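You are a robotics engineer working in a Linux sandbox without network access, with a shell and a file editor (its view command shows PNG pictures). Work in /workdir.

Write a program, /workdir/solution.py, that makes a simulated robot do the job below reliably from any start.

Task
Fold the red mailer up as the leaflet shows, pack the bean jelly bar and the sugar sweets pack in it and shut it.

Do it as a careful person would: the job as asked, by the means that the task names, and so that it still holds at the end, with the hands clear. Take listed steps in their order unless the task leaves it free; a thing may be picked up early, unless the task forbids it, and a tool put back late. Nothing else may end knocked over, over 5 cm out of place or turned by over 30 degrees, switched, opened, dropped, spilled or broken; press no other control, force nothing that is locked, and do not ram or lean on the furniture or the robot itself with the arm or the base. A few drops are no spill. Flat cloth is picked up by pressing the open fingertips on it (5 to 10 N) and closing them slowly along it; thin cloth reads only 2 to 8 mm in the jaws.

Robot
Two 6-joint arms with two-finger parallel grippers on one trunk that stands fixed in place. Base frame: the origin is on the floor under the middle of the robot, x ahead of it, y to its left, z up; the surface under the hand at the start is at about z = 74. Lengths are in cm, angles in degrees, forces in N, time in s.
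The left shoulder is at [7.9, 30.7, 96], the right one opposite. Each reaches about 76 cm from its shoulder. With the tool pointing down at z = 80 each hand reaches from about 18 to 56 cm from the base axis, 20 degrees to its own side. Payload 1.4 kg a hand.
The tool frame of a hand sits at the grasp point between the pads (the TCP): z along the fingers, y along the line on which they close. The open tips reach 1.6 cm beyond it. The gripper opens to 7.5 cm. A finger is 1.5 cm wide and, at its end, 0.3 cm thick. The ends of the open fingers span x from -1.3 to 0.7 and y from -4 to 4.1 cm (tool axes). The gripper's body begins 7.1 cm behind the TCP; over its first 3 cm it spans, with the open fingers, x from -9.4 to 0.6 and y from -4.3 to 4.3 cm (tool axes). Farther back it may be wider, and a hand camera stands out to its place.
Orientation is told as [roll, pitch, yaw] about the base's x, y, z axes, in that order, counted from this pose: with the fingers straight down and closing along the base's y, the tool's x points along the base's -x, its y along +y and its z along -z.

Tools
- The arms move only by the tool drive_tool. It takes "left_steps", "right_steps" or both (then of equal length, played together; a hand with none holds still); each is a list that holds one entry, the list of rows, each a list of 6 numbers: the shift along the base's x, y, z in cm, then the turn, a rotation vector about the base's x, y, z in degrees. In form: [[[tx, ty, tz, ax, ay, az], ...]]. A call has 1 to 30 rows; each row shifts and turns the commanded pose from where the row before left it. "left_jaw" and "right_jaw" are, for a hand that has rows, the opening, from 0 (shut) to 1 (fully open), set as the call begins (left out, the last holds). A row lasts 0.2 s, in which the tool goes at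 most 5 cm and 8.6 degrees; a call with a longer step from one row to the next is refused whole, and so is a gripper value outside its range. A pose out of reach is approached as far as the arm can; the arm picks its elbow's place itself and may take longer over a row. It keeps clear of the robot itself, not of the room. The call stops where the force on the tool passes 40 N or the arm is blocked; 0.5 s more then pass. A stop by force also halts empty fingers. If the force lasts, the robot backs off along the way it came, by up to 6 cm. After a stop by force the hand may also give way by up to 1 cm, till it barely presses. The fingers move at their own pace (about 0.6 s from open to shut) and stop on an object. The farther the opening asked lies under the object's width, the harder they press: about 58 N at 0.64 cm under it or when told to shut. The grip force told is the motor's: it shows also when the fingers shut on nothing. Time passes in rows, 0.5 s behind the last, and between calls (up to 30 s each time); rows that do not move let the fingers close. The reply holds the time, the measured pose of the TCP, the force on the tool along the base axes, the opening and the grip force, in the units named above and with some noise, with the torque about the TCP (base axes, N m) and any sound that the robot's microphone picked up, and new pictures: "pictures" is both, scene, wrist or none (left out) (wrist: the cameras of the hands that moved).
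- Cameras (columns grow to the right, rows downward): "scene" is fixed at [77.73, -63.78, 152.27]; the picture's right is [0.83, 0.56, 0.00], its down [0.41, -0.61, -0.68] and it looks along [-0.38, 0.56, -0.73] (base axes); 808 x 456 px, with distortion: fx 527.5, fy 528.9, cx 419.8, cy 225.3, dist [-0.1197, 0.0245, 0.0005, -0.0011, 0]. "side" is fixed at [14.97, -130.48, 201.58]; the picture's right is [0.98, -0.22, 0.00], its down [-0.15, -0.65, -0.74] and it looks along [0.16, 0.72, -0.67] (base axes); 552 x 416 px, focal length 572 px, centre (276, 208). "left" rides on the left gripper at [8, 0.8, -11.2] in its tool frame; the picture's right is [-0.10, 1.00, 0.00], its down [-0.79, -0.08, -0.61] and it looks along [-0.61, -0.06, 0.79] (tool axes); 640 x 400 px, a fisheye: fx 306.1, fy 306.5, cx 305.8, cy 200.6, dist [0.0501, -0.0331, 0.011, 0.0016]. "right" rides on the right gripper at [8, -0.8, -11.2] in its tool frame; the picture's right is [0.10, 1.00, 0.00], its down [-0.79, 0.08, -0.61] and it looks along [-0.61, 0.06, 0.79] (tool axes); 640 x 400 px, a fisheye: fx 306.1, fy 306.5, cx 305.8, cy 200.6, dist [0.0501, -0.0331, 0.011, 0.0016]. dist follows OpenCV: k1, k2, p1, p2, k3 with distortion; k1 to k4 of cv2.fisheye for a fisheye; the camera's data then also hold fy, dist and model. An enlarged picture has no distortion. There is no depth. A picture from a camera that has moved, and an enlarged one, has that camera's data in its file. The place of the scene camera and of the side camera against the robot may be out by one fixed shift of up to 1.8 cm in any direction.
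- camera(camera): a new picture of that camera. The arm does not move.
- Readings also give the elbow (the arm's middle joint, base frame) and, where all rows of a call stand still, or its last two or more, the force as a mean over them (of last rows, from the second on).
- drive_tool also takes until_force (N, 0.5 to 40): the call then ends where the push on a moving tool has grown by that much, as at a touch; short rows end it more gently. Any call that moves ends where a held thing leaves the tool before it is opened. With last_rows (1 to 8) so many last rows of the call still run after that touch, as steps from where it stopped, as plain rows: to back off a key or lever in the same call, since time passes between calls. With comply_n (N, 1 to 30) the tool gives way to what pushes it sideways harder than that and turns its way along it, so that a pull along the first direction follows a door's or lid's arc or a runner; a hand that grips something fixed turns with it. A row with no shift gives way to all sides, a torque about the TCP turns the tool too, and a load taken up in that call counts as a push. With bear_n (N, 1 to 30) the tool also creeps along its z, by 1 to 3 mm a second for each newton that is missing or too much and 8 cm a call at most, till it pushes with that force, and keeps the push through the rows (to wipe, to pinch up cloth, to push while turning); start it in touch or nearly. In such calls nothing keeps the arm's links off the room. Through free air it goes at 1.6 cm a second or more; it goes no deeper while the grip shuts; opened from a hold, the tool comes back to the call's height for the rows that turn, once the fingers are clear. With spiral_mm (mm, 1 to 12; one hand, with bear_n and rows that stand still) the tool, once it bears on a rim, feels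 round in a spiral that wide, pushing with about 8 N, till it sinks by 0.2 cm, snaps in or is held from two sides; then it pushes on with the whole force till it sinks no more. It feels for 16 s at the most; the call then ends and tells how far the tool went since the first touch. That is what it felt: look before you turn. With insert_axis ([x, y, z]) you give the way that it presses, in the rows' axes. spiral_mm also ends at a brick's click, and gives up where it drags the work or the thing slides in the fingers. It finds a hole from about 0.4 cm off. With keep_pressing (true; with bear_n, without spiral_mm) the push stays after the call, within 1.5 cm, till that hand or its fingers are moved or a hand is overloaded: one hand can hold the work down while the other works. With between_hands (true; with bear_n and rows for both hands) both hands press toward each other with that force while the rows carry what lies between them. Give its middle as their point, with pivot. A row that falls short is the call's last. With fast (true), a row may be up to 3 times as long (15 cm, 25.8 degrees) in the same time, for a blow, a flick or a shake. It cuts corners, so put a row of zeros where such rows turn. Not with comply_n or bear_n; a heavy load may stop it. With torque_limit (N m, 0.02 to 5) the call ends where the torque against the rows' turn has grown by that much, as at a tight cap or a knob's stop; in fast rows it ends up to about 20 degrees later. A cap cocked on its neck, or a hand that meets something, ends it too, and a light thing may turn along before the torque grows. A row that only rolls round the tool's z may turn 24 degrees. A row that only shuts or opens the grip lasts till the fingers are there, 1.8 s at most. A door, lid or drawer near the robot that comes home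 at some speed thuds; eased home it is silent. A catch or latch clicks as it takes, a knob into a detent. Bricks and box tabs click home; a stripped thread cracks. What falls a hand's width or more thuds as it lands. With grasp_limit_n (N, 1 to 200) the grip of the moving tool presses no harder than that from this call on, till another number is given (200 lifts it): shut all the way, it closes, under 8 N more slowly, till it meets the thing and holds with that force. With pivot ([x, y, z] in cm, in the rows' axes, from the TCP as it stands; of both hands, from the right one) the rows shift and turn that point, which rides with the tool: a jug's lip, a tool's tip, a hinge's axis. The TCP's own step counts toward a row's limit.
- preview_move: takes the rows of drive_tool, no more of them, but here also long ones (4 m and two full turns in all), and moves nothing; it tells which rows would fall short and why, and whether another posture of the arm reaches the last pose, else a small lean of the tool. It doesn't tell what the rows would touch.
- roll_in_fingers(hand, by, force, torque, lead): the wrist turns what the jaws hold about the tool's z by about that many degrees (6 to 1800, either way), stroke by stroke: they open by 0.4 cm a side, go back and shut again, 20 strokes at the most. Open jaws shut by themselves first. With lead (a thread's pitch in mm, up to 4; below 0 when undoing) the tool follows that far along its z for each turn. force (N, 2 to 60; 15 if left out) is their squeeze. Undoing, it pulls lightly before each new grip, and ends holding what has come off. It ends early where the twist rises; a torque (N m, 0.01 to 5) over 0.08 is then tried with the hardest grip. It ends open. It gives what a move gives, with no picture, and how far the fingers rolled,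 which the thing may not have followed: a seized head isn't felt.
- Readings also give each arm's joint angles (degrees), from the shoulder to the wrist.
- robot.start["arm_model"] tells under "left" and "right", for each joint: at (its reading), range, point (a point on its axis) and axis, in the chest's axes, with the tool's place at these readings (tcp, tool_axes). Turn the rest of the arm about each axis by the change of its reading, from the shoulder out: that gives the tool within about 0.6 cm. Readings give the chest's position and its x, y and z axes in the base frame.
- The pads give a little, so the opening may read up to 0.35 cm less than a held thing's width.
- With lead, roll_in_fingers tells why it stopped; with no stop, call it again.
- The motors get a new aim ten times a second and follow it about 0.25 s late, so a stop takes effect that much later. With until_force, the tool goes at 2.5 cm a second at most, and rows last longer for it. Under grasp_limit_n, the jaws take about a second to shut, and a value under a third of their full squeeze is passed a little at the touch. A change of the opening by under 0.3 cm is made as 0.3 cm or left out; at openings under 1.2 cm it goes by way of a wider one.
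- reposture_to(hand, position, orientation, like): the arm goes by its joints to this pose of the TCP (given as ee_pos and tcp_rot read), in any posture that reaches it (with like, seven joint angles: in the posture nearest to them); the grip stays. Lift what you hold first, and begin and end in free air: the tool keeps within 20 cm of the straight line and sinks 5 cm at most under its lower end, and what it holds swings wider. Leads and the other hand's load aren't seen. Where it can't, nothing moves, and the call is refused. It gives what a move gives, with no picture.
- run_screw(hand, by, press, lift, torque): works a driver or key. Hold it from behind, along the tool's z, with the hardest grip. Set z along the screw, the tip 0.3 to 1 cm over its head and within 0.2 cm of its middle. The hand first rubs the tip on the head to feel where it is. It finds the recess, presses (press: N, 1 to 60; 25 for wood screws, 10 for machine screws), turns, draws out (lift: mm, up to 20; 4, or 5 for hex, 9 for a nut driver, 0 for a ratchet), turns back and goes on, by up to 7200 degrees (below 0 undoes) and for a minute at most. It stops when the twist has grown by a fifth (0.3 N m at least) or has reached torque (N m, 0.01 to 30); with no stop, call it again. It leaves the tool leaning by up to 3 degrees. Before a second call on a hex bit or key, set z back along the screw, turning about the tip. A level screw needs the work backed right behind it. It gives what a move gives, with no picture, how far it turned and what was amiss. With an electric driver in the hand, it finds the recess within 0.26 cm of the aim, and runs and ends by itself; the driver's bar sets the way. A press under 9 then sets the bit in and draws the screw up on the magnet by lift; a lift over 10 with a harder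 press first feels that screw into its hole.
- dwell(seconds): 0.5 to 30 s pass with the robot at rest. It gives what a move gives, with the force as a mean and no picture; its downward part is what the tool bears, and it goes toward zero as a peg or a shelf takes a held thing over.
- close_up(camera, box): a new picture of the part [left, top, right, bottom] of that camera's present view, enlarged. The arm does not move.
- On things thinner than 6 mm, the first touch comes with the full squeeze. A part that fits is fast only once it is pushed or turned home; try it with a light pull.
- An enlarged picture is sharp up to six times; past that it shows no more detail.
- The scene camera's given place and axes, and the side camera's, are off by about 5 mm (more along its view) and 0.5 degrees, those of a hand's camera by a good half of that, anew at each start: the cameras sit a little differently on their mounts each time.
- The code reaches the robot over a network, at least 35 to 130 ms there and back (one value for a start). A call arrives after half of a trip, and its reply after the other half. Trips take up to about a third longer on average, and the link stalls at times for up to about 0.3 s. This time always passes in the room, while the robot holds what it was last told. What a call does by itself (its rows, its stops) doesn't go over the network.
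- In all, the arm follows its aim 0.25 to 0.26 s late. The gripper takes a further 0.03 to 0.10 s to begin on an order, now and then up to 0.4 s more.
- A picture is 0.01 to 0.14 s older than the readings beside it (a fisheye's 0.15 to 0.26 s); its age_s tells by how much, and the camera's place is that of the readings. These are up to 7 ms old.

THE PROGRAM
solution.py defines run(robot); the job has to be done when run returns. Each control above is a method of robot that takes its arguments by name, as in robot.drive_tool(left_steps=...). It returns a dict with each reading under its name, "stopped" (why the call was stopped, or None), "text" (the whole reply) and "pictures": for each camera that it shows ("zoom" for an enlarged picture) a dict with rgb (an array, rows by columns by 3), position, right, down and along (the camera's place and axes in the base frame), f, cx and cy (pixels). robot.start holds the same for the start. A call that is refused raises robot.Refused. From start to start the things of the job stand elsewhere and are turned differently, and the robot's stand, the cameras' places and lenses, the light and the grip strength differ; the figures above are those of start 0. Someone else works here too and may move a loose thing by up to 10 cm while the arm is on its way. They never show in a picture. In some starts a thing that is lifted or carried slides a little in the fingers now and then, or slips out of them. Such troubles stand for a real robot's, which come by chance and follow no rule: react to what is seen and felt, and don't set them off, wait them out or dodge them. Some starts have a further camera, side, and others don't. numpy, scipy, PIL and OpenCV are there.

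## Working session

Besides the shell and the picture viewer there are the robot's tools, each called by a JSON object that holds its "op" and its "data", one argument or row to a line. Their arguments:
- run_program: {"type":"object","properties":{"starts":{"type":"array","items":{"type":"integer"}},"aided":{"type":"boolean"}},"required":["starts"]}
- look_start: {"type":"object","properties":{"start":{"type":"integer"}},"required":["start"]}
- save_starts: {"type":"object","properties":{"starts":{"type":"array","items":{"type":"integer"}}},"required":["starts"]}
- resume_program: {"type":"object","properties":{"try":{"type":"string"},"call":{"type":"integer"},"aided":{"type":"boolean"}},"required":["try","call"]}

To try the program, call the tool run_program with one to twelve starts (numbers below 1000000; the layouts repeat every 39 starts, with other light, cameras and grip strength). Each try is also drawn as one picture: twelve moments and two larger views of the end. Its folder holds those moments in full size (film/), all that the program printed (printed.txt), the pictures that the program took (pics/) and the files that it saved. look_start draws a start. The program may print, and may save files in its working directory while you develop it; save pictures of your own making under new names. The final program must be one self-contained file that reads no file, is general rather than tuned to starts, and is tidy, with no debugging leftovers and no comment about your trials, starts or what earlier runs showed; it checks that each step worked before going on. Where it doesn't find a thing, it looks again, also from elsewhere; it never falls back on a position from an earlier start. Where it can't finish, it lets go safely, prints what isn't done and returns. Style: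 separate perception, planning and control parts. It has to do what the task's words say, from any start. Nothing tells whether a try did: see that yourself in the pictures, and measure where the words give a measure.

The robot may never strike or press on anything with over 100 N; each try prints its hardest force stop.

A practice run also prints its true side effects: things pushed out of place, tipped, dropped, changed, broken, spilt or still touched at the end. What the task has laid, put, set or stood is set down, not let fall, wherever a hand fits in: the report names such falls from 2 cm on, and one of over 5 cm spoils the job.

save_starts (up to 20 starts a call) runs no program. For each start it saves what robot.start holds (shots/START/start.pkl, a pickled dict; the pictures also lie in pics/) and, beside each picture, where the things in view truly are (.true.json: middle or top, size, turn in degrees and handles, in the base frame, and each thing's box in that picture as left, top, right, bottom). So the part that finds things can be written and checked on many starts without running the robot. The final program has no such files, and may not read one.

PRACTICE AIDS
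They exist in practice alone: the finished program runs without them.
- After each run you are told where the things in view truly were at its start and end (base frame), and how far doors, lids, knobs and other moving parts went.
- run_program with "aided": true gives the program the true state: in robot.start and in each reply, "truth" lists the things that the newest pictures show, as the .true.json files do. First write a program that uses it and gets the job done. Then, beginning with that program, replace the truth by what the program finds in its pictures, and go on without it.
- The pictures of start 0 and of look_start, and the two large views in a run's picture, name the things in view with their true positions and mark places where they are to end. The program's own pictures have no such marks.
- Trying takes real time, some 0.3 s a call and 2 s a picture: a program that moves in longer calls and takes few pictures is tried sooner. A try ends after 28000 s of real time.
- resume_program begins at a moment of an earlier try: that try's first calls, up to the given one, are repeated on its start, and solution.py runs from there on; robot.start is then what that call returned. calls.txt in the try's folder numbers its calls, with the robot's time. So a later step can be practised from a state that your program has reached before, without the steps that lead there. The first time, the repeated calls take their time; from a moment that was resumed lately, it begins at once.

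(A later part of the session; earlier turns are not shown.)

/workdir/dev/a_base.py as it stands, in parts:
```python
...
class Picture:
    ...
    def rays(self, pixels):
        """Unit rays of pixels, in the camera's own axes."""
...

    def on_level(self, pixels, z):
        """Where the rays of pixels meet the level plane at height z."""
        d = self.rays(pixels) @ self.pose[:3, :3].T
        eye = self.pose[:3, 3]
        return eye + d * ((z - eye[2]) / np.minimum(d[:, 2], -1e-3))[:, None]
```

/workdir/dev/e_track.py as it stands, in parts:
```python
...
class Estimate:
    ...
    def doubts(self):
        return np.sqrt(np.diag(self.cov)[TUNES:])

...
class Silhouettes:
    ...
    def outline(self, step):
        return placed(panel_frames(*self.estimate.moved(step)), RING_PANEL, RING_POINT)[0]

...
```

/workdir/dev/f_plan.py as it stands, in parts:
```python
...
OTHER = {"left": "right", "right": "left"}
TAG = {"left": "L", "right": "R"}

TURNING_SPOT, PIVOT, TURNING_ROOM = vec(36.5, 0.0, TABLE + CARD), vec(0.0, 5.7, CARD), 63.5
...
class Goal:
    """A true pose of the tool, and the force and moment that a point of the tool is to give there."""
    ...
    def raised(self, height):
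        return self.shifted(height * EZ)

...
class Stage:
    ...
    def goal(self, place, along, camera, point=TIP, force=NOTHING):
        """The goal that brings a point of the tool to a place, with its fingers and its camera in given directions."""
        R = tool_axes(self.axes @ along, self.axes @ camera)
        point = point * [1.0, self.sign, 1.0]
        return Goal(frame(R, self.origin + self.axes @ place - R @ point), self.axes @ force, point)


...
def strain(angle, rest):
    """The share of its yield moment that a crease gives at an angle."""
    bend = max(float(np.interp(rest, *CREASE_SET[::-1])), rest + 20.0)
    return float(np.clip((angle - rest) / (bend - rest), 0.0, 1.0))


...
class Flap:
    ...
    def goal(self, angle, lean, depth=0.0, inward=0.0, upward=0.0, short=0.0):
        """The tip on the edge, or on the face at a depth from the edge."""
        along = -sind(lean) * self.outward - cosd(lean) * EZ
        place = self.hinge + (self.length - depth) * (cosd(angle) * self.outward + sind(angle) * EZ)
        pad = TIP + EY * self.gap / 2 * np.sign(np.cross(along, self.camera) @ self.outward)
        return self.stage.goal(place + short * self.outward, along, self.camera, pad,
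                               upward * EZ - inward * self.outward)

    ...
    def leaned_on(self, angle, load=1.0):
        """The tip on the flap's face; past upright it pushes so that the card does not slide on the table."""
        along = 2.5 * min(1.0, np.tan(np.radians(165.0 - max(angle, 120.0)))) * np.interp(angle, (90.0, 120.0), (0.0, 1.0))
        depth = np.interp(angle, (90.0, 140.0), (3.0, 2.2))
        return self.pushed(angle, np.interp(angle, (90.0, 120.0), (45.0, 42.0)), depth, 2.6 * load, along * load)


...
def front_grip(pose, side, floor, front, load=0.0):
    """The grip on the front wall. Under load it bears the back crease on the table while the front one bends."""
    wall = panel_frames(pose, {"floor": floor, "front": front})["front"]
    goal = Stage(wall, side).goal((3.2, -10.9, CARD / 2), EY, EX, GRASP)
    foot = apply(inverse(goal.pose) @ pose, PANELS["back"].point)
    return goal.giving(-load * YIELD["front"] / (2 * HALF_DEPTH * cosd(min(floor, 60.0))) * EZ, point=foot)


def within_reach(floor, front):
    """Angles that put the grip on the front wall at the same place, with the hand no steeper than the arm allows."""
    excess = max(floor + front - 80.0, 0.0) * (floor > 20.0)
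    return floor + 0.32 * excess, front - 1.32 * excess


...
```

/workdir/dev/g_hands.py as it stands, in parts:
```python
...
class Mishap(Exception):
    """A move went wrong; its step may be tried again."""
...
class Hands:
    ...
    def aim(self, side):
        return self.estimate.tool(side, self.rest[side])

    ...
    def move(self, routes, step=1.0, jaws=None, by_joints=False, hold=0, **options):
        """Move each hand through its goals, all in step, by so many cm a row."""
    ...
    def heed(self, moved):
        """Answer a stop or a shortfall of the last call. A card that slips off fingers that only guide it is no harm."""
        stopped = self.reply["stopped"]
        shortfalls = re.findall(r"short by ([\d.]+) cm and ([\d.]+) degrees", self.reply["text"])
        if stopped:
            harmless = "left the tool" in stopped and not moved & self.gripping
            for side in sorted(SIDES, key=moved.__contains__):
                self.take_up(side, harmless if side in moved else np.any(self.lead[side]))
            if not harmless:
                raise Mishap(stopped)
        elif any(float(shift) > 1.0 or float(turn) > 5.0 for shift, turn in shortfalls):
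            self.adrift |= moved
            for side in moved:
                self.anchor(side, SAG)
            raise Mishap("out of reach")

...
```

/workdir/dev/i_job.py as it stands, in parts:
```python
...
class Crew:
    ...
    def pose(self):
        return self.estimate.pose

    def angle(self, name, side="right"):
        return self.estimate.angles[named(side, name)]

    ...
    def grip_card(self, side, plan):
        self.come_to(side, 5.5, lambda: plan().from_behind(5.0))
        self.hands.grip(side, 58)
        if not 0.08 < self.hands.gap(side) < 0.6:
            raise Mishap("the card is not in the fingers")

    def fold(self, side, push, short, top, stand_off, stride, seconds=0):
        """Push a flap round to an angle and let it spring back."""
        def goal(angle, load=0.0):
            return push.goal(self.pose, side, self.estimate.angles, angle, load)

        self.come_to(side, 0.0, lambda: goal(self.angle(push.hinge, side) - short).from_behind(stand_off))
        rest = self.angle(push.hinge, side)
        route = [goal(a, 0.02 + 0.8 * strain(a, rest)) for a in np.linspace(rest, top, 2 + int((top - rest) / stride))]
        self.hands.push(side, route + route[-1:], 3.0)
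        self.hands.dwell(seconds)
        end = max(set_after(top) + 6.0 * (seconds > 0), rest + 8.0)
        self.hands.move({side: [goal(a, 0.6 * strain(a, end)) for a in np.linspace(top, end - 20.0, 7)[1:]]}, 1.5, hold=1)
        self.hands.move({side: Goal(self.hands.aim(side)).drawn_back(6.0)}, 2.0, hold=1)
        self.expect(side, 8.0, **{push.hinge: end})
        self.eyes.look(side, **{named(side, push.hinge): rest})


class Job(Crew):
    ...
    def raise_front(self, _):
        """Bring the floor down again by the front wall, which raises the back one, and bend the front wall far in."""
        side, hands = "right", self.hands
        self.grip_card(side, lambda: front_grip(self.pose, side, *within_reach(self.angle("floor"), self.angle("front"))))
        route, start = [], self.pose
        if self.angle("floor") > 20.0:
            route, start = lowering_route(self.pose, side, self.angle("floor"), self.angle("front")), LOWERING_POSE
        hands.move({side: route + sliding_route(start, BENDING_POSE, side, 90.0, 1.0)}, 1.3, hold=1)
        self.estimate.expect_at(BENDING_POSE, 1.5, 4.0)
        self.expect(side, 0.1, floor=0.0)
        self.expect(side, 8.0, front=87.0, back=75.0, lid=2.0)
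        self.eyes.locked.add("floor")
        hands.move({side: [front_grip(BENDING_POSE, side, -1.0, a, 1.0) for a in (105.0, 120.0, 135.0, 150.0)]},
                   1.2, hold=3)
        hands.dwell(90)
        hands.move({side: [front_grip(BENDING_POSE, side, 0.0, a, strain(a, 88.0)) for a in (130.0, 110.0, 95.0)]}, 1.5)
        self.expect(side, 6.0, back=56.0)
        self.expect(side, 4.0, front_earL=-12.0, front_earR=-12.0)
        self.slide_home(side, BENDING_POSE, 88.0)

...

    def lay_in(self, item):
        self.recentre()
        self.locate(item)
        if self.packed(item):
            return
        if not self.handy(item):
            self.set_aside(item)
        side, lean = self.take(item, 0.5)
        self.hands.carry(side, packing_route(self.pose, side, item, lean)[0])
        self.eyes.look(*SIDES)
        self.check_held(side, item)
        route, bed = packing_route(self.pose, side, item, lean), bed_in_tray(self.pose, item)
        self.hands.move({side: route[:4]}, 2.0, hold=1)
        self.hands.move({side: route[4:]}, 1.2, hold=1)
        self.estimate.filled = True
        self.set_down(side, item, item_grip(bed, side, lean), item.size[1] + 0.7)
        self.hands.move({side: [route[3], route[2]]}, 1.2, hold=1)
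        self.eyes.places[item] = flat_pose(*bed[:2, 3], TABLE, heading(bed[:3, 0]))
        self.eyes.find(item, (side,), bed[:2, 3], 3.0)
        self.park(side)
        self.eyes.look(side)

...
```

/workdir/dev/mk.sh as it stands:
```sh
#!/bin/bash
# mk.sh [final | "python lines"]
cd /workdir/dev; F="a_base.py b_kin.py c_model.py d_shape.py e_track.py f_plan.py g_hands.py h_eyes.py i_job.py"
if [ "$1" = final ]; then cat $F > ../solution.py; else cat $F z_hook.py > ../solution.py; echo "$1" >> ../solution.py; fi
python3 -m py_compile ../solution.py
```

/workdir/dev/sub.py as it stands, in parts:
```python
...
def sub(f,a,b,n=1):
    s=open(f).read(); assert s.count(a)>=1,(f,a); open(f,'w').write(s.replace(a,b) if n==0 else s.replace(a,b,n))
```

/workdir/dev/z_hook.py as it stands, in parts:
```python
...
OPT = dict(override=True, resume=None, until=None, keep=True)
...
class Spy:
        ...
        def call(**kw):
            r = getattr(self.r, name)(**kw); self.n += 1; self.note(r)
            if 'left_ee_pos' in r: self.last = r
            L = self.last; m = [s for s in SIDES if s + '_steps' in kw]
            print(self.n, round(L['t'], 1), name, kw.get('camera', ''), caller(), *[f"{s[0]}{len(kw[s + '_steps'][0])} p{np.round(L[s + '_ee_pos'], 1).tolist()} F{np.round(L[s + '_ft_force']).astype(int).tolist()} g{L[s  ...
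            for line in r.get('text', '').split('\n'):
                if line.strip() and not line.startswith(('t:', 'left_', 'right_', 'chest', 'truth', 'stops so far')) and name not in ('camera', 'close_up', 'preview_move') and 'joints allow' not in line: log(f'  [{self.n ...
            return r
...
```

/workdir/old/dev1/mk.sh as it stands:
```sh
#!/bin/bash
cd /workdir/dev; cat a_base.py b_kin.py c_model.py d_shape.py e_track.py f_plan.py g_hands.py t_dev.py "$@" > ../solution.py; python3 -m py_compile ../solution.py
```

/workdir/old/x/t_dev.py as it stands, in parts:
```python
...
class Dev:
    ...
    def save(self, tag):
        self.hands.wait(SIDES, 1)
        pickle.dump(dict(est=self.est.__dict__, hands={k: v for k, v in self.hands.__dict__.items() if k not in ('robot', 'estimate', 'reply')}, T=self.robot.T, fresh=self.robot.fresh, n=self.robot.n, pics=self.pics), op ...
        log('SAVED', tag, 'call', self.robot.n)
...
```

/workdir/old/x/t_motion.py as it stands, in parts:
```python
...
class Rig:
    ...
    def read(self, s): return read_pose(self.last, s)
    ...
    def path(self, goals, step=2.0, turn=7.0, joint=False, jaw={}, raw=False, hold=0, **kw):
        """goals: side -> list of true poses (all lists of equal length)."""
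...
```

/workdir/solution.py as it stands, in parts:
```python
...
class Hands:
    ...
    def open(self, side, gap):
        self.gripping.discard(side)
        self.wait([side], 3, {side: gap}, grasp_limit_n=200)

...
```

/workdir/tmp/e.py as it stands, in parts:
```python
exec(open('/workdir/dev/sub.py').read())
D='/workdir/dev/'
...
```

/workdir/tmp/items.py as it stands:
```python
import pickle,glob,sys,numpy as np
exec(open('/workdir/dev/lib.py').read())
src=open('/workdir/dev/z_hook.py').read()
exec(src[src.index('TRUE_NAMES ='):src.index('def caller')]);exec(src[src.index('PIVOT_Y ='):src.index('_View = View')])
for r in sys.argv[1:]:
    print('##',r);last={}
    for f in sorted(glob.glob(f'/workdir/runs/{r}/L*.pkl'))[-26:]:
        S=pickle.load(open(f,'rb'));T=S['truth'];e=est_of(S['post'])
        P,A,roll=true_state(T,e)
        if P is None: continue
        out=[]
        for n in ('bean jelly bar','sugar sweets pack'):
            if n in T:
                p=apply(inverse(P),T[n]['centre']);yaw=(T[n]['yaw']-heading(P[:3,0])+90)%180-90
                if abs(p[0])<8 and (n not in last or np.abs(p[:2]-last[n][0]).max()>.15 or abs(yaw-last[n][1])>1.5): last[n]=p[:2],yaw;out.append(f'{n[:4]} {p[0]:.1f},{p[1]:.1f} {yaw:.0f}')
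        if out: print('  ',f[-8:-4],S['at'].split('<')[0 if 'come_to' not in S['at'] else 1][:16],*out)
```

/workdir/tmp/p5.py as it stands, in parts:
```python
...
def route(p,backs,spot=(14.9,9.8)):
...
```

```bash
cd /workdir; dev/mk.sh final; awk 'length>120{print FILENAME": "FNR": "length}' dev/[a-i]_*.py; python3 -m pyflakes solution.py 2>&1 | head; python3 - <<'E'
import ast,re,collections
src=open('/workdir/solution.py').read();t=ast.parse(src)
names=collections.Counter(re.findall(r'[A-Za-z_]\w*',src))
for n in ast.walk(t):
    if isinstance(n,(ast.FunctionDef,ast.ClassDef)) and names[n.name]<2: print('unused def',n.name)
    if isinstance(n,ast.FunctionDef):
        body=ast.get_source_segment(src,n);c=collections.Counter(re.findall(r'[A-Za-z_]\w*',body))
        for a in n.args.args:
            if c[a.arg]<2 and a.arg not in('self','_'): print('unused arg',n.name,a.arg)
for n in t.body:
    if isinstance(n,ast.Assign):
        for x in ast.walk(n.targets[0]):
            if isinstance(x,ast.Name) and names[x.id]<2: print('unused const',x.id)
E
grep -n -i "print(\|open(\|truth\|trial\|start [0-9]\|debug" solution.py | cut -c1-150; cat dev/c_model.py; sed -n 1,87p dev/e_track.py
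```

```text
dev/f_plan.py: 319: 123
dev/g_hands.py: 122: 121
dev/i_job.py: 134: 122
dev/i_job.py: 328: 122
python3.13: No module named pyflakes
unused def on_level
unused const TAG
741:                for trial in step + np.outer(spans, np.eye(len(step))[k] * doubts[k]):
742:                    score = self.score(self.outline(trial)) - 8.0 * np.sum(((trial - home) / doubts) ** 2)
744:                        step, best = trial, score
1536:    def open(self, side, gap):
1696:            self.hands.open(side, gap)
1846:        self.hands.open(side, gap)
2110:                hands.open(side, 1.8)
2115:        hands.open(side, 2.2)
2329:            print(f"Stopped ({trouble}). Not done: " + ", ".join(what for what, _ in steps[number:]) + ".")
2332:    print("The mailer is folded, packed and shut.")


# ----------------------------------------------------------------------------
# The mailer. Its frame lies on the table: origin under the middle of the floor
# panel, x to its right, y to its back (the lid). Outlines are those of the flat
# blank. The floor and the back wall both turn up from the crease between them.
# ----------------------------------------------------------------------------
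TABLE, CARD = 74.0, 0.25
HALF_WIDTH, HALF_DEPTH, WALL = 10.83, 6.65, 6.31
EAR_X, RIM_X, INNER_X, INNER_END = 10.5, 17.13, 17.81, 24.0
LID_Y, TUCK_Y, TUCK_END, WING_X = 12.96, 25.9, 31.7, 9.7


class Panel:
    def __init__(self, name, parent, point, axis, outline):
        self.name, self.parent = name, parent
        self.point = vec(point[0], point[1], CARD / 2)
        self.axis = vec(axis[0], axis[1], 0.0)
        outline = np.array(outline, float)
        following = np.roll(outline, -1, 0)
        if np.sum(outline[:, 0] * following[:, 1] - outline[:, 1] * following[:, 0]) < 0:
            outline = outline[::-1]
        self.outline = outline


def build_panels():
    def both(half):
        return half + [(-x, y) for x, y in half[::-1]]

    front = [(EAR_X, -HALF_DEPTH), (EAR_X, -LID_Y), (1.05, -LID_Y), (0.95, -12.4), (0.5, -11.98)]
    tuck = [(9.2, TUCK_Y), (9.2, 29.8), (9.0, 30.55), (8.5, 31.15), (7.85, 31.55), (7.1, TUCK_END)]
    panels = [
        Panel("floor", None, (0, HALF_DEPTH), (-1, 0), both([(HALF_WIDTH, -HALF_DEPTH), (HALF_WIDTH, HALF_DEPTH)])),
        Panel("front", "floor", (0, -HALF_DEPTH), (-1, 0), both(front)),
        Panel("back", None, (0, HALF_DEPTH), (1, 0), both([(EAR_X, HALF_DEPTH), (EAR_X, LID_Y)])),
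        Panel("lid", "back", (0, LID_Y), (1, 0), both([(WING_X, LID_Y), (WING_X, TUCK_Y)])),
        Panel("tuck", "lid", (0, TUCK_Y), (1, 0), both(tuck)),
    ]
    ear = [(EAR_X, 6.95), (16.3, 6.95), (16.65, 7.4), (16.65, 11.15), (14.2, 12.5), (EAR_X, 12.75)]
    wing = [(WING_X, 13.15), (11.3, 13.8), (12.45, 14.75), (13.45, 15.95), (14.6, 17.85), (15.05, 18.9),
            (15.05, 23.45), (WING_X, 25.35)]

    def strip(x0, y0, x1, y1):
        return [(x0, -y0), (x1, -y1), (x1, y1), (x0, y0)]

    for s, tag in ((1, "R"), (-1, "L")):
        for name, parent, hinge, outline in (
                ("front_ear", "front", EAR_X, [(x, -y) for x, y in ear]),
                ("back_ear", "back", EAR_X, ear),
                ("outer", "floor", HALF_WIDTH, strip(HALF_WIDTH, 6.75, RIM_X, 6.75)),
                ("rim", "outer" + tag, RIM_X, strip(RIM_X, 6.35, INNER_X, 6.33)),
                ("inner", "rim" + tag, INNER_X, strip(INNER_X, 6.33, INNER_END, 6.05)),
                ("wing", "lid", WING_X, wing)):
            panels.append(Panel(name + tag, parent, (s * hinge, 0), (0, -s), [(s * x, y) for x, y in outline]))
    return {panel.name: panel for panel in panels}


PANELS = build_panels()
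NAMES = list(PANELS)
OUTLINE = np.vstack([np.column_stack([p.outline, np.zeros(len(p.outline))]) for p in PANELS.values()])


def panel_frames(pose, angles):
    """For each panel, the motion that takes its points of the flat blank to where they are now."""
    frames = {}
    for name, panel in PANELS.items():
        frames[name] = frames.get(panel.parent, pose) @ turn_about(panel.point, panel.axis * angles.get(name, 0.0))
    return frames


def on_table(x, y, facing):
    """The mailer's pose at a place, with its lid towards a heading."""
    return flat_pose(x, y, TABLE, facing - 90.0)


def nudged(pose, x, y, yaw):
    return frame(rotvec(EZ * yaw) @ pose[:3, :3], pose[:3, 3] + (x, y, 0.0))


# ----------------------------------------------------------------------------
# The things to pack. A frame lies under the middle of each, x along it. Their
# prints are sketched as patches (x0, y0, x1, y1) and discs (x, y, radius).
# ----------------------------------------------------------------------------
class Item:
    def __init__(self, name, size, sketch):
        self.name, self.size, self.sketch = name, vec(*size), sketch

    def outline(self, pose):
        return apply(pose, [(x, y, 0.0) * self.size / 2 for x in (-1.0, -0.5, 0.0, 0.5, 1.0) for y in (-1.0, 1.0)])


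BAR = Item("bean jelly bar", (14.0, 4.5, 1.9), [
    ((-7.0, -2.25, 7.0, 1.55), (112, 78, 138)), ((-7.0, 1.55, 7.0, 2.25), (218, 214, 221)),
    ((-5.4, -0.7, 1.2, 1.5), (172, 150, 184)), ((-6.3, -1.85, 2.1, -1.1), (148, 120, 166)),
    ((4.65, -0.3, 1.6), (190, 172, 196)), ((4.65, -0.3, 1.15), (76, 33, 35))])
PACK = Item("sugar sweets pack", (11.0, 5.2, 1.8), [
    ((-5.5, -2.6, 5.5, 1.85), (228, 218, 198)), ((-5.5, 1.85, 5.5, 2.6), (225, 225, 222)),
    ((-1.65, -0.75, 4.75, 1.35), (140, 126, 106)), ((-1.65, -1.9, 4.85, -1.3), (190, 176, 152)),
    ((-3.7, -0.3, 1.1), (221, 145, 161))])


# ----------------------------------------------------------------------------
# Perception: one estimate holds the errors of the arms and cameras and the
# state of the mailer, and is fitted to the card's edges in the pictures
# ----------------------------------------------------------------------------
ARM_DOUBT = np.r_[[4.0] * 6, [0.5] * 3, [0.4] * 2, [0.3] * 3, [0.25] * 3]
FIXED_DOUBT = np.r_[[0.5] * 3, [1.0] * 3]
TUNE_AT = {"left": slice(0, 17), "right": slice(17, 34), "scene": slice(34, 40), "side": slice(40, 46)}
TUNES = 46
STATES = TUNES + 3 + len(NAMES)
SHAKE = np.r_[[0.2] * 3, [0.1] * 3]
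GRAIN = np.r_[0.4, 0.4, 1.5, [4.0] * len(NAMES)]


def lineage(name):
    return lineage(PANELS[name].parent) + [name] if name else []


def edge_marks(spacing):
    """Points along the cut edges and creases: panel number, place, outward normal."""
    marks = []
    for k, panel in enumerate(PANELS.values()):
        for a, b in zip(panel.outline, np.roll(panel.outline, -1, 0)):
            count = max(1, int(round(np.linalg.norm(b - a) / spacing)))
            t = unit(b - a)
            marks += [[k, *(a + (b - a) * (i + 0.5) / count), t[1], -t[0]] for i in range(count)]
    marks = np.array(marks)
    level = np.zeros((len(marks), 1))
    return marks[:, 0].astype(int), np.hstack([marks[:, 1:3], level + CARD / 2]), np.hstack([marks[:, 3:], level])


def outline_rings(spacing):
    """Panel numbers and places of points that run round each panel."""
    rings = [[k, *point, CARD / 2] for k, panel in enumerate(PANELS.values())
             for a, b in zip(panel.outline, np.roll(panel.outline, -1, 0))
             for point in np.linspace(a, b, 1 + int(np.linalg.norm(b - a) / spacing), endpoint=False)]
    return np.array(rings)[:, 0].astype(int), np.array(rings)[:, 1:]


MARK_PANEL, MARK_POINT, MARK_NORMAL = edge_marks(0.6)
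RING_PANEL, RING_POINT = outline_rings(3.0)
RING_ENDS = np.flatnonzero(np.diff(RING_PANEL)) + 1
CARRIED_BY = np.array([[hinge in lineage(name) for hinge in NAMES] for name in NAMES])


def placed(frames, panels, points):
    """Points of the flat blank where they are now, and the axes of their panels."""
    stack = np.array([frames[name] for name in NAMES])[panels]
    return np.einsum("nij,nj->ni", stack[:, :3, :3], points) + stack[:, :3, 3], stack[:, :3, :3]


def sample(image, pixels):
    """Values of an image at a two-dimensional array of pixels."""
    pixels = pixels.astype(np.float32)
    return cv2.remap(image, pixels[..., 0], pixels[..., 1], cv2.INTER_LINEAR, borderMode=cv2.BORDER_REPLICATE)


class View(Picture):
    """A picture with the readings of its moment and the measures that edges are found in."""

    def __init__(self, camera, data, reply):
        super().__init__(data)
        self.camera = camera
        self.joints = {side: read_joints(reply, side) for side in SIDES}
        self.gaps = {side: reply[side + "_finger_gap"] for side in SIDES}
        if camera in SIDES:
            self.mount = inverse(read_pose(reply, camera)) @ self.pose
        smooth = cv2.GaussianBlur(self.rgb.astype(np.float32), (0, 0), 0.7)
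        red, rest = smooth[..., 0], smooth[..., 1:].max(2)
        self.redness = (red - rest) / (red + rest + 12.0)
        self.shade = np.log(smooth[..., 1] + 8.0)


class Estimate:
    """The mailer's state is a shift and a turn on the table and the angle of each panel."""

    def __init__(self):
        self.tune = np.zeros(TUNES)
        self.pose = on_table(38.0, 0.0, 0.0)
        self.angles = dict.fromkeys(NAMES, 0.0)
        self.filled = False
        self.cov = np.diag(np.r_[ARM_DOUBT, ARM_DOUBT, FIXED_DOUBT, FIXED_DOUBT, 0.1 * GRAIN] ** 2)

    # -- the arms and cameras as they truly stand
    def footing(self, side, tune):
        t = tune[TUNE_AT[side]]
```

```bash
cd /workdir/dev; grep -n "TAG\|on_level" z_hook.py lib.py | cut -c1-120; python3 - <<'E'
exec(open('/workdir/dev/sub.py').read())
sub('a_base.py','''

    def on_level(self, pixels, z):
        """Where the rays of pixels meet the level plane at height z."""
        d = self.rays(pixels) @ self.pose[:3, :3].T
        eye = self.pose[:3, 3]
        return eye + d * ((z - eye[2]) / np.minimum(d[:, 2], -1e-3))[:, None]''','')
sub('f_plan.py','TAG = {"left": "L", "right": "R"}\n','')
sub('e_track.py','''                for trial in step + np.outer(spans, np.eye(len(step))[k] * doubts[k]):
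                    score = self.score(self.outline(trial)) - 8.0 * np.sum(((trial - home) / doubts) ** 2)
                    if score > best:
                        step, best = trial, score''','''                for other in step + np.outer(spans, np.eye(len(step))[k] * doubts[k]):
                    score = self.score(self.outline(other)) - 8.0 * np.sum(((other - home) / doubts) ** 2)
                    if score > best:
                        step, best = other, score''')
sub('f_plan.py','''        along = 2.5 * min(1.0, np.tan(np.radians(165.0 - max(angle, 120.0)))) * np.interp(angle, (90.0, 120.0), (0.0, 1.0))
''','''        along = np.interp(angle, (90.0, 120.0), (0.0, 2.5)) * np.tan(np.radians(165.0 - max(angle, 120.0)))
''')
sub('g_hands.py','"""Answer a stop or a shortfall of the last call. A card that slips off fingers that only guide it is no harm."""','"""Answer a stop or a shortfall of the last call. Card slipping off fingers that only guide it is no harm."""')
sub('i_job.py','''        self.hands.move({side: [goal(a, 0.6 * strain(a, end)) for a in np.linspace(top, end - 20.0, 7)[1:]]}, 1.5, hold=1)
''','''        back = [goal(a, 0.6 * strain(a, end)) for a in np.linspace(top, end - 20.0, 7)[1:]]
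        self.hands.move({side: back}, 1.5, hold=1)
''')
sub('i_job.py','''        self.grip_card(side, lambda: front_grip(self.pose, side, *within_reach(self.angle("floor"), self.angle("front"))))
''','''        self.grip_card(side,
                       lambda: front_grip(self.pose, side, *within_reach(self.angle("floor"), self.angle("front"))))
''')
sub('i_job.py','''        self.hands.move({side: route[:4]}, 2.0, hold=1)
        self.hands.move({side: route[4:]}, 1.2, hold=1)
        self.estimate.filled = True
''','''        self.carry_in(side, route)
        self.estimate.filled = True
''')
sub('i_job.py','''    def lay_in(self, item):
''','''    def carry_in(self, side, route):
        """Carry an item into the tray; if that goes wrong, take it back down to the table before letting go."""
        try:
            self.hands.move({side: route[:4]}, 2.0, hold=1)
            self.hands.move({side: route[4:]}, 1.2, hold=1)
        except Mishap:
            here = Goal(self.hands.aim(side))
            above = here.raised(route[1].pose[2, 3] - here.pose[2, 3])
            self.hands.move({side: [above, route[1], route[0].raised(-1.2)]}, 2.0, hold=1)
            raise

    def lay_in(self, item):
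''')
E
tail -c 200 a_base.py | cat -A | tail -3; awk 'length>120{print FILENAME": "FNR": "length}' [a-i]_*.py
cat > ../tmp/force.txt <<'E'
OPT['override']=False; OPT['resume']=('/workdir/runs/091_start24/S0537.pkl','lay the bean')
_m2 = Hands.move; _cnt = [0]
def _m3(self, routes, *a, **k):
    _m2(self, routes, *a, **k)
    if sys._getframe(1).f_code.co_name == 'carry_in':
        _cnt[0] += 1
        if _cnt[0] in (1, 7): raise Mishap('forced')
Hands.move = _m3
E
./mk.sh "$(cat ../tmp/force.txt)"
```

```text
        flat = cv2.undistortPoints(q.reshape(-1, 1, 2), np.eye(3), k).reshape(-1, 2)$
        d = np.column_stack([flat, np.ones(len(flat))])$
        return d / np.linalg.norm(d, axis=1)[:, None]$
```

{"op": "resume_program", "data": {
  "try": "091_start24",
  "call": 537,
  "aided": true
}}

```text
start 24: the program ran to its end; ended at 1357 s after 235 calls; force stops 0; side effects: none; picture: runs/093_start24/film.png
truly, at the start (base frame, cm): red mailer middle [48.0, -14.9, 74.1], turned 91.0 degrees; bean jelly bar middle [45.0, 29.4, 74.9], turned -28.0 degrees; red mailer inside top [47.6, -14.9, 74.3], turned 91.0 degrees; sugar sweets pack middle [49.9, -47.2, 74.9], turned 41.0 degrees; red mailer left lid wing middle [28.7, -27.4, 74.1], turned to 0.0 degrees (shut 90.0, open 0.0); red mailer left back ear middle [38.7, -28.6, 74.1], turned to 0.0 degrees (shut 90.0, open 0.0); red mailer left inner wall middle [48.5, -35.8, 74.1], turned to 0.0 degrees (shut 90.0, open 0.0); red mailer left wall top middle [48.4, -32.4, 74.1], turned to 0.0 degrees (shut 90.0, open 0.0); red mailer left outer wall middle [48.4, -28.9, 74.1], turned to 0.0 degrees (shut 90.0, open 0.0)
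truly, at the end (base frame, cm): red mailer middle [39.7, -2.9, 74.1], turned -59.0 degrees; red mailer inside top [40.1, -2.7, 74.3], turned -59.0 degrees; sugar sweets pack middle [38.1, -3.8, 75.2], turned 120.0 degrees; red mailer right front ear middle [42.0, -13.8, 77.2], turned to 89.6 degrees (shut 90.0, open 0.0); red mailer right wall top middle [45.2, -11.8, 80.5], turned to 90.2 degrees (shut 90.0, open 0.0); red mailer left wall top middle [34.2, 6.1, 80.5], turned to 80.2 degrees (shut 90.0, open 0.0); red mailer left back ear middle [37.3, 8.0, 77.2], turned to 89.6 degrees (shut 90.0, open 0.0); red mailer right lid wing middle [44.6, -11.1, 78.2], turned to 93.4 degrees (shut 90.0, open 0.0); red mailer right outer wall middle [45.4, -12.1, 77.3], turned to 89.6 degrees (shut 90.0, open 0.0); red mailer left outer wall middle [34.1, 6.4, 77.3], turned to 89.6 degrees (shut 90.0, open 0.0); red mailer right inner wall middle [45.0, -11.5, 77.3], turned to 89.2 degrees (shut 90.0, open 0.0); red mailer left lid wing middle [34.6, 5.4, 78.2], turned to 89.0 degrees (shut 90.0, open 0.0); red mailer left inner wall middle [34.4, 5.8, 77.5], turned to 99.0 degrees (shut 90.0, open 0.0); red mailer tuck flap middle [34.3, -6.2, 77.8], turned to 90.6 degrees (shut 90.0, open 0.0); red mailer front wall middle [34.0, -6.4, 77.3], turned to 88.9 degrees (shut 90.0, open 0.0); red mailer left front ear middle [31.1, 4.2, 77.2], turned to 89.6 degrees (shut 90.0, open 0.0)
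truly, parts that move: red mailer left lid wing turns from 90 (shut) to 0 (open) degrees: 0 at the start, 0 to 167.5 on the way, 89 at the end; red mailer left back ear turns from 90 (shut) to 0 (open) degrees: 0 at the start, 0 to 140.3 on the way, 89.6 at the end; red mailer left inner wall turns from 90 (shut) to 0 (open) degrees: 0 at the start, 0 to 109.6 on the way, 99 at the end; red mailer left wall top turns from 90 (shut) to 0 (open) degrees: 0 at the start, 0 to 98.7 on the way, 80.2 at the end; red mailer left outer wall turns from 90 (shut) to 0 (open) degrees: 0 at the start, 0 to 90.4 on the way, 89.6 at the end; red mailer right inner wall turns from 90 (shut) to 0 (open) degrees: 0 at the start, 0 to 109.6 on the way, 89.2 at the end; red mailer right wall top turns from 90 (shut) to 0 (open) degrees: 0 at the start, -0.2 to 98.7 on the way, 90.2 at the end; red mailer right back ear turns from 90 (shut) to 0 (open) degrees: 0 at the start, 0 to 144 on the way, 89.6 at the end
The mailer is folded, packed and shut.
```

```bash
cd /workdir; cut -c1-250 runs/093_start24/log.txt | tail -42; python3 tmp/items.py 093_start24; grep -h "tuck_in:2" runs/091_start*/log.txt | cut -c1-200
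```

```text
== [537] lay the bean jelly bar in #0
  [538] bean left 0.71 [44.1, 39.0, 3.0] true [44.5, 38.4, 74.9] 0.0 0 
  [540] bean left 0.85 [44.0, 39.2, 0.0] true [44.5, 38.4, 74.9] 0.0 0 
[550] 1050s lay_in:2183<logged:2477 [39.1, -0.6, 0.9] off [-0.3, 0.3, 0.3] rimR=87(T90) rimL=87(T80) innerL=93(T99) m0.86/0.10 1s 
  [551] MISHAP forced carry_in:2166<lay_in:2186<logged:2477
[561] 1066s _hpersist:2478<pack:2197 [39.2, -0.6, 0.9] off [-0.2, 0.2, 0.4] rimR=87(T90) innerR=93(T89) rimL=87(T80) innerL=93(T99) m0.83/0.03 1s 
== [561] lay the bean jelly bar in #1
  [562] bean left 0.85 [36.9, 21.6, -90.0] true [37.3, 21.2, 74.9] -89.0 0 
  [564] bean left 0.86 [37.0, 21.4, -90.0] true [37.3, 21.2, 74.9] -89.0 0 
[573] 1088s lay_in:2183<logged:2477 [39.1, -0.6, 0.9] off [-0.3, 0.3, 0.3] rimR=87(T90) rimL=87(T80) innerL=93(T99) m0.85/0.09 0s 
  [581] bean left 0.69 [42.5, -0.8, 90.0] true [42.8, -0.9, 75.2] 91.0 0 
[585] 1106s lay_in:2193<logged:2477 [39.1, -0.6, 0.9] off [-0.3, 0.2, 0.4] rimR=87(T90) innerR=93(T89) rimL=87(T80) innerL=93(T99) m0.83/0.04 0s 
== [585] lay the sugar sweets pack in #0
  [586] suga right 0.47 [49.7, -47.0, 40.0] true [49.9, -47.2, 74.9] 41.0 0 
  [587] suga scene 0.87 [50.0, -47.1, 40.0] true [49.9, -47.2, 74.9] 41.0 0 
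  [589] suga right 0.85 [49.8, -47.3, 40.0] true [49.9, -47.2, 74.9] 41.0 0 
[599] 1123s lay_in:2183<logged:2477 [39.1, -0.7, 0.8] off [-0.3, 0.2, 0.0] rimR=87(T90) innerR=93(T89) rimL=87(T80) m0.82/0.05 1s 
  [607] suga right 0.60 [33.8, -2.5, 87.0] true [38.3, -1.1, 75.2] 91.0 0 
[611] 1142s lay_in:2193<logged:2477 [39.6, -0.6, 0.8] off [-0.1, 0.3, 0.0] rimR=87(T90) innerR=93(T89) rimL=87(T80) innerL=93(T99) m0.82/0.04 1s 
== [611] bend the right wing #0
[615] 1147s come_to:1676<grip_card:1733 [39.7, -0.6, 0.8] off [-0.1, 0.3, 0.1] rimR=87(T90) rimL=87(T80) innerL=93(T99) m0.60/0.10 1s 
[624] 1161s come_to:1676<fold:1743 [39.5, -0.6, 0.8] off [-0.3, 0.3, 0.1] rimR=87(T90) innerR=93(T89) rimL=87(T80) m0.81/0.06 1s 
[646] 1184s fold:1753<fold_wing:2209 [39.5, -0.7, 0.1] off [-0.2, 0.1, 0.1] rimR=87(T90) innerR=93(T89) wingR=94 rimL=87(T80) m0.85/0.05 1s 
== [646] bend the left wing #0
[655] 1200s come_to:1676<grip_card:1733 [39.4, -0.4, 0.5] off [-0.2, 0.4, 0.4] rimR=87(T90) innerR=93(T89) rimL=87(T80) m0.68/0.04 1s 
[664] 1214s come_to:1676<fold:1743 [39.2, -0.7, 0.1] off [-0.4, 0.2, 0.2] rimR=87(T90) rimL=87(T80) innerL=93(T99) m0.80/0.03 1s 
[687] 1238s fold:1753<fold_wing:2209 [39.3, -0.7, 1.0] off [-0.2, 0.3, 0.2] rimR=87(T90) rimL=87(T80) innerL=93(T99) wingL=92(T88) m0.83/0.03 1s 
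== [687] bend the tuck flap #0
[699] 1260s bend_tuck:2230<logged:2477 [39.3, -2.9, 29.9] off [0.0, 0.2, -0.1] lid=9? tuck=23(T31) rimR=87(T90) innerR=93(T89) rimL=87(T80) innerL=93(T99) wingL=97(T88) m0.69/0.08 1s 
== [699] bring the lid down #0
[703] 1264s come_to:1676<lower_lid:2247 [39.0, -2.4, 29.8] off [-0.3, 0.6, -0.2] lid=9(T3) tuck=23(T31) rimR=87(T90) innerR=93(T89) rimL=87(T80) wingL=97(T88) m0.57/0.06 1s 
[718] 1285s lower_lid:2257<logged:2477 [39.4, -2.6, 30.4] off [-0.2, 0.3, 0.4] lid=45? tuck=27(T31) rimR=87(T90) innerR=93(T89) rimL=87(T80) innerL=93(T99) wingL=91(T88) m0.80/0.05 1s 
== [718] crease the tuck flap #0
[722] 1289s come_to:1676<back_up:2265 [39.3, -2.5, 30.2] off [-0.3, 0.3, 0.0] tuck=28(T31) rimL=87(T80) innerL=93(T99) wingL=87 m0.78/0.03 1s 
[729] 1300s come_to:1676<crease_tuck:2281 [39.4, -2.7, 30.2] off [-0.3, 0.2, 0.1] tuck=27(T31) innerR=93(T89) rimL=87(T80) innerL=93(T99) m0.76/0.04 1s 
[743] 1316s crease_tuck:2289<logged:2477 [39.7, -2.4, 31.0] off [-0.3, 0.3, 0.3] lid=42 tuck=52(T56) innerR=93(T89) rimL=87(T80) innerL=93(T99) m0.78/0.03 1s 
== [743] tuck the lid in #0
[747] 1321s come_to:1676<tuck_in:2300 [39.6, -2.4, 30.9] off [-0.4, 0.3, 0.2] lid=42(T39) tuck=52(T56) innerR=93(T89) rimL=87(T80) innerL=93(T99) m0.79/0.04 1s 
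[772] 1356s tuck_in:2316<logged:2477 [39.7, -2.5, 31.6] off [-0.1, 0.4, 0.2] lid=87? tuck=87(T91) rimR=87(T90) innerR=93(T89) wingR=90(T93) rimL=87(T80) innerL=93(T99) m0.72/0.05 1s 
END 772 calls 1356.2 s; real 523 cpu 24
## 093_start24
   0585 lay_in:2193 bean 0.1,3.4 0
   0611 lay_in:2193 bean 0.1,4.2 0 suga 0.2,-1.5 0
   0699 bend_tuck:2230 suga -0.1,-1.9 -1
   0703 lower_lid:2247 bean 0.1,4.1 -1
[695] 1247s come_to:1672<tuck_in:2284 [41.6, -0.9, 32.0] off [0.2, 0.2, 0.1] rimL=87(T81) innerL=93(T98) wingL=91(T87) m0.73/0.05 1s 
[721] 1282s tuck_in:2300<logged:2461 [41.8, -1.1, 33.5] off [0.4, 0.1, 0.2] lid=88? tuck=89 rimL=87(T81) innerL=93(T98) m0.81/0.03 1s 
[671] 1238s come_to:1672<tuck_in:2284 [40.6, -1.5, 31.7] off [0.4, 0.4, 0.7] innerR=93(T88) rimL=87(T81) innerL=93(T98) m0.82/0.03 0s 
[694] 1271s tuck_in:2300<logged:2461 [40.5, -1.8, 33.4] off [0.6, 0.3, 0.4] lid=88? tuck=88 rimR=87(T91) innerR=93(T88) rimL=87(T81) innerL=93(T98) m0.80/0.03 1s 
[676] 1278s come_to:1672<tuck_in:2284 [39.6, -2.4, 32.3] off [-0.5, -0.4, -0.9] innerR=93(T98) m0.58/0.05 1s 
[701] 1313s tuck_in:2300<logged:2461 [39.4, -2.8, 34.0] off [-0.2, -0.3, -0.4] lid=88? tuck=89 rimR=87(T81) innerR=93(T98) m0.71/0.03 1s 
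[683] 1216s come_to:1672<tuck_in:2284 [40.9, -1.3, 31.4] off [-0.1, -0.3, -0.5] lid=42(T39) tuck=53(T57) innerR=93(T89) rimL=87(T80) innerL=93(T99) m0.70/0.04 1s 
[706] 1247s tuck_in:2300<logged:2461 [41.0, -1.4, 32.9] off [0.0, -0.4, -0.3] lid=88? tuck=89? rimR=87(T90) innerR=93(T89) rimL=87(T80) innerL=93(T99) m0.77/0.03 1s 
[702] 1316s come_to:1672<tuck_in:2284 [41.6, -1.4, 31.5] off [-1.1, 0.4, 0.4] innerR=93(T86) rimL=87(T80) innerL=93(T99) m0.77/0.03 1s 
[725] 1351s tuck_in:2300<logged:2461 [41.9, -1.4, 33.3] off [-0.9, 0.5, 0.3] lid=88? tuck=89 rimR=87(T93) wingR=90 rimL=87(T80) innerL=93(T99) m0.77/0.03 1s 
[730] 1322s come_to:1672<tuck_in:2284 [41.3, -1.0, 31.4] off [0.9, -0.0, -0.2] innerR=93(T87) rimL=87(T80) innerL=93(T99) m0.84/0.03 0s 
[755] 1357s tuck_in:2300<logged:2461 [41.1, -1.4, 32.6] off [1.0, -0.2, -0.0] lid=87? tuck=84? rimR=87(T92) innerR=93(T87) rimL=87(T80) innerL=93(T99) m0.79/0.03 1s 
[728] 1306s come_to:1672<tuck_in:2284 [40.2, -1.6, 31.3] off [0.6, 0.1, -0.3] lid=47(T43) tuck=50(T54) rimR=87(T92) innerR=93(T87) wingR=92(T88) rimL=87(T92) innerL=93(T88) m0.68/0.02 1s 
[753] 1340s tuck_in:2300<logged:2461 [40.5, -1.8, 34.1] off [0.7, -0.2, -0.1] lid=89 tuck=89 rimR=87(T92) innerR=93(T87) rimL=87(T92) innerL=93(T88) wingL=90 m0.79/0.03 1s 
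[714] 1289s come_to:1672<tuck_in:2284 [40.7, -1.7, 30.4] off [0.5, -0.1, -0.1] tuck=49(T53) m0.81/0.03 1s 
[738] 1322s tuck_in:2300<logged:2461 [40.8, -1.7, 31.1] off [0.6, -0.0, 0.2] lid=88? tuck=89? m0.90/0.11 1s 
[767] 1354s come_to:1672<tuck_in:2284 [40.6, -1.7, 30.9] off [0.5, 0.0, 0.2] innerR=93(T88) m0.71/0.03 0s 
[792] 1388s tuck_in:2300<logged:2461 [40.8, -1.8, 35.2] off [0.5, -0.1, 0.3] lid=89? tuck=89 rimR=87(T92) innerR=93(T88) wingL=90(T98) m0.72/0.03 1s 
[713] 1274s come_to:1672<tuck_in:2284 [40.6, -1.7, 30.2] off [-0.1, -0.1, -0.3] rimL=87(T81) innerL=93(T98) m0.77/0.04 1s 
[738] 1309s tuck_in:2300<logged:2461 [40.6, -1.8, 30.7] off [0.0, -0.1, -0.2] lid=89? tuck=89? rimL=87(T81) innerL=93(T98) wingL=90 m0.80/0.03 1s 
[747] 1392s come_to:1672<tuck_in:2284 [40.2, -1.7, 30.9] off [-0.6, 0.1, 0.7] rimR=87(T91) innerR=93(T88) wingR=97(T92) rimL=87(T81) innerL=93(T98) m0.83/0.03 0s 
[770] 1425s tuck_in:2300<logged:2461 [40.4, -1.8, 31.1] off [-0.3, 0.1, 0.5] lid=88(T92) tuck=89 rimR=87(T91) innerR=93(T88) wingR=90 rimL=87(T81) innerL=93(T98) m0.88/0.12 1s 
[781] 1347s come_to:1672<tuck_in:2284 [41.6, -1.2, 32.7] off [-0.4, 0.3, 0.1] rimR=87(T90) innerR=93(T89) rimL=87(T80) innerL=93(T99) wingL=92(T87) m0.74/0.06 0s 
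[806] 1382s tuck_in:2300<logged:2461 [41.4, -1.3, 33.9] off [-0.1, 0.4, 0.2] lid=87(T92) tuck=89 rimR=87(T90) innerR=93(T89) rimL=87(T80) innerL=93(T99) m0.66/0.08 1s 
```

```bash
cd /workdir; ls runs/093_start24/pics | grep png | sort -n | tail -5; python3 - <<'E'
import glob,os
from PIL import Image
fs=sorted(glob.glob('/workdir/runs/093_start24/pics/*.png'),key=lambda f:int(os.path.basename(f).split('_')[0]))[-4:]
gs=sorted(glob.glob('/workdir/runs/091_start24/pics/*.png'),key=lambda f:int(os.path.basename(f).split('_')[0]))[-4:]
M=Image.new('RGB',(1400,1000))
for k,f in enumerate(fs[:2]+gs[:2]):
    i=Image.open(f).convert('RGB');i=i.resize((700,int(i.height*700/i.width)));M.paste(i,((k%2)*700,(k//2)*500))
M.save('/workdir/tmp/a.png')
E
```

```text
804_right.png
826_zoom.png
827_zoom.png
828_left.png
829_right.png
```

View /workdir/tmp/a.png

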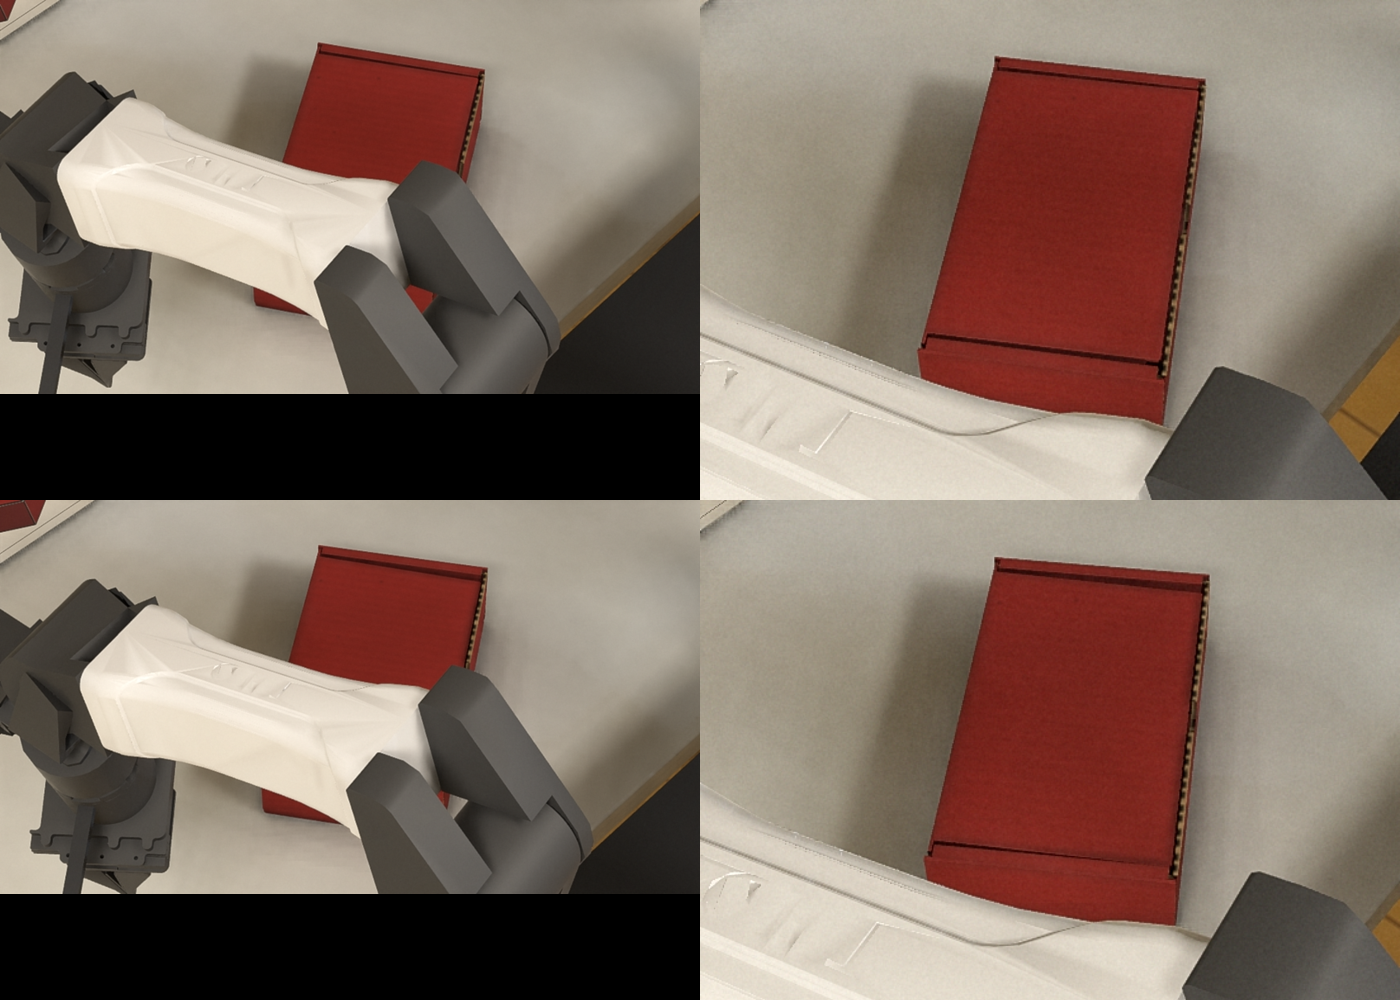

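```bash
cd /workdir; dev/mk.sh final; mkdir -p dev/bak/094; cp dev/*.py dev/bak/094/; cp solution.py tmp/sol094.py; tail -3 solution.py; ls runs | sed 's/.*start//' | sort -n | uniq | tr '\n' ' '
```

```text
            job.back_off()
            return
    print("The mailer is folded, packed and shut.")
0 1 2 3 4 5 6 7 8 9 10 11 12 13 14 15 16 17 18 19 20 21 22 23 24 27 28 34 35 
```

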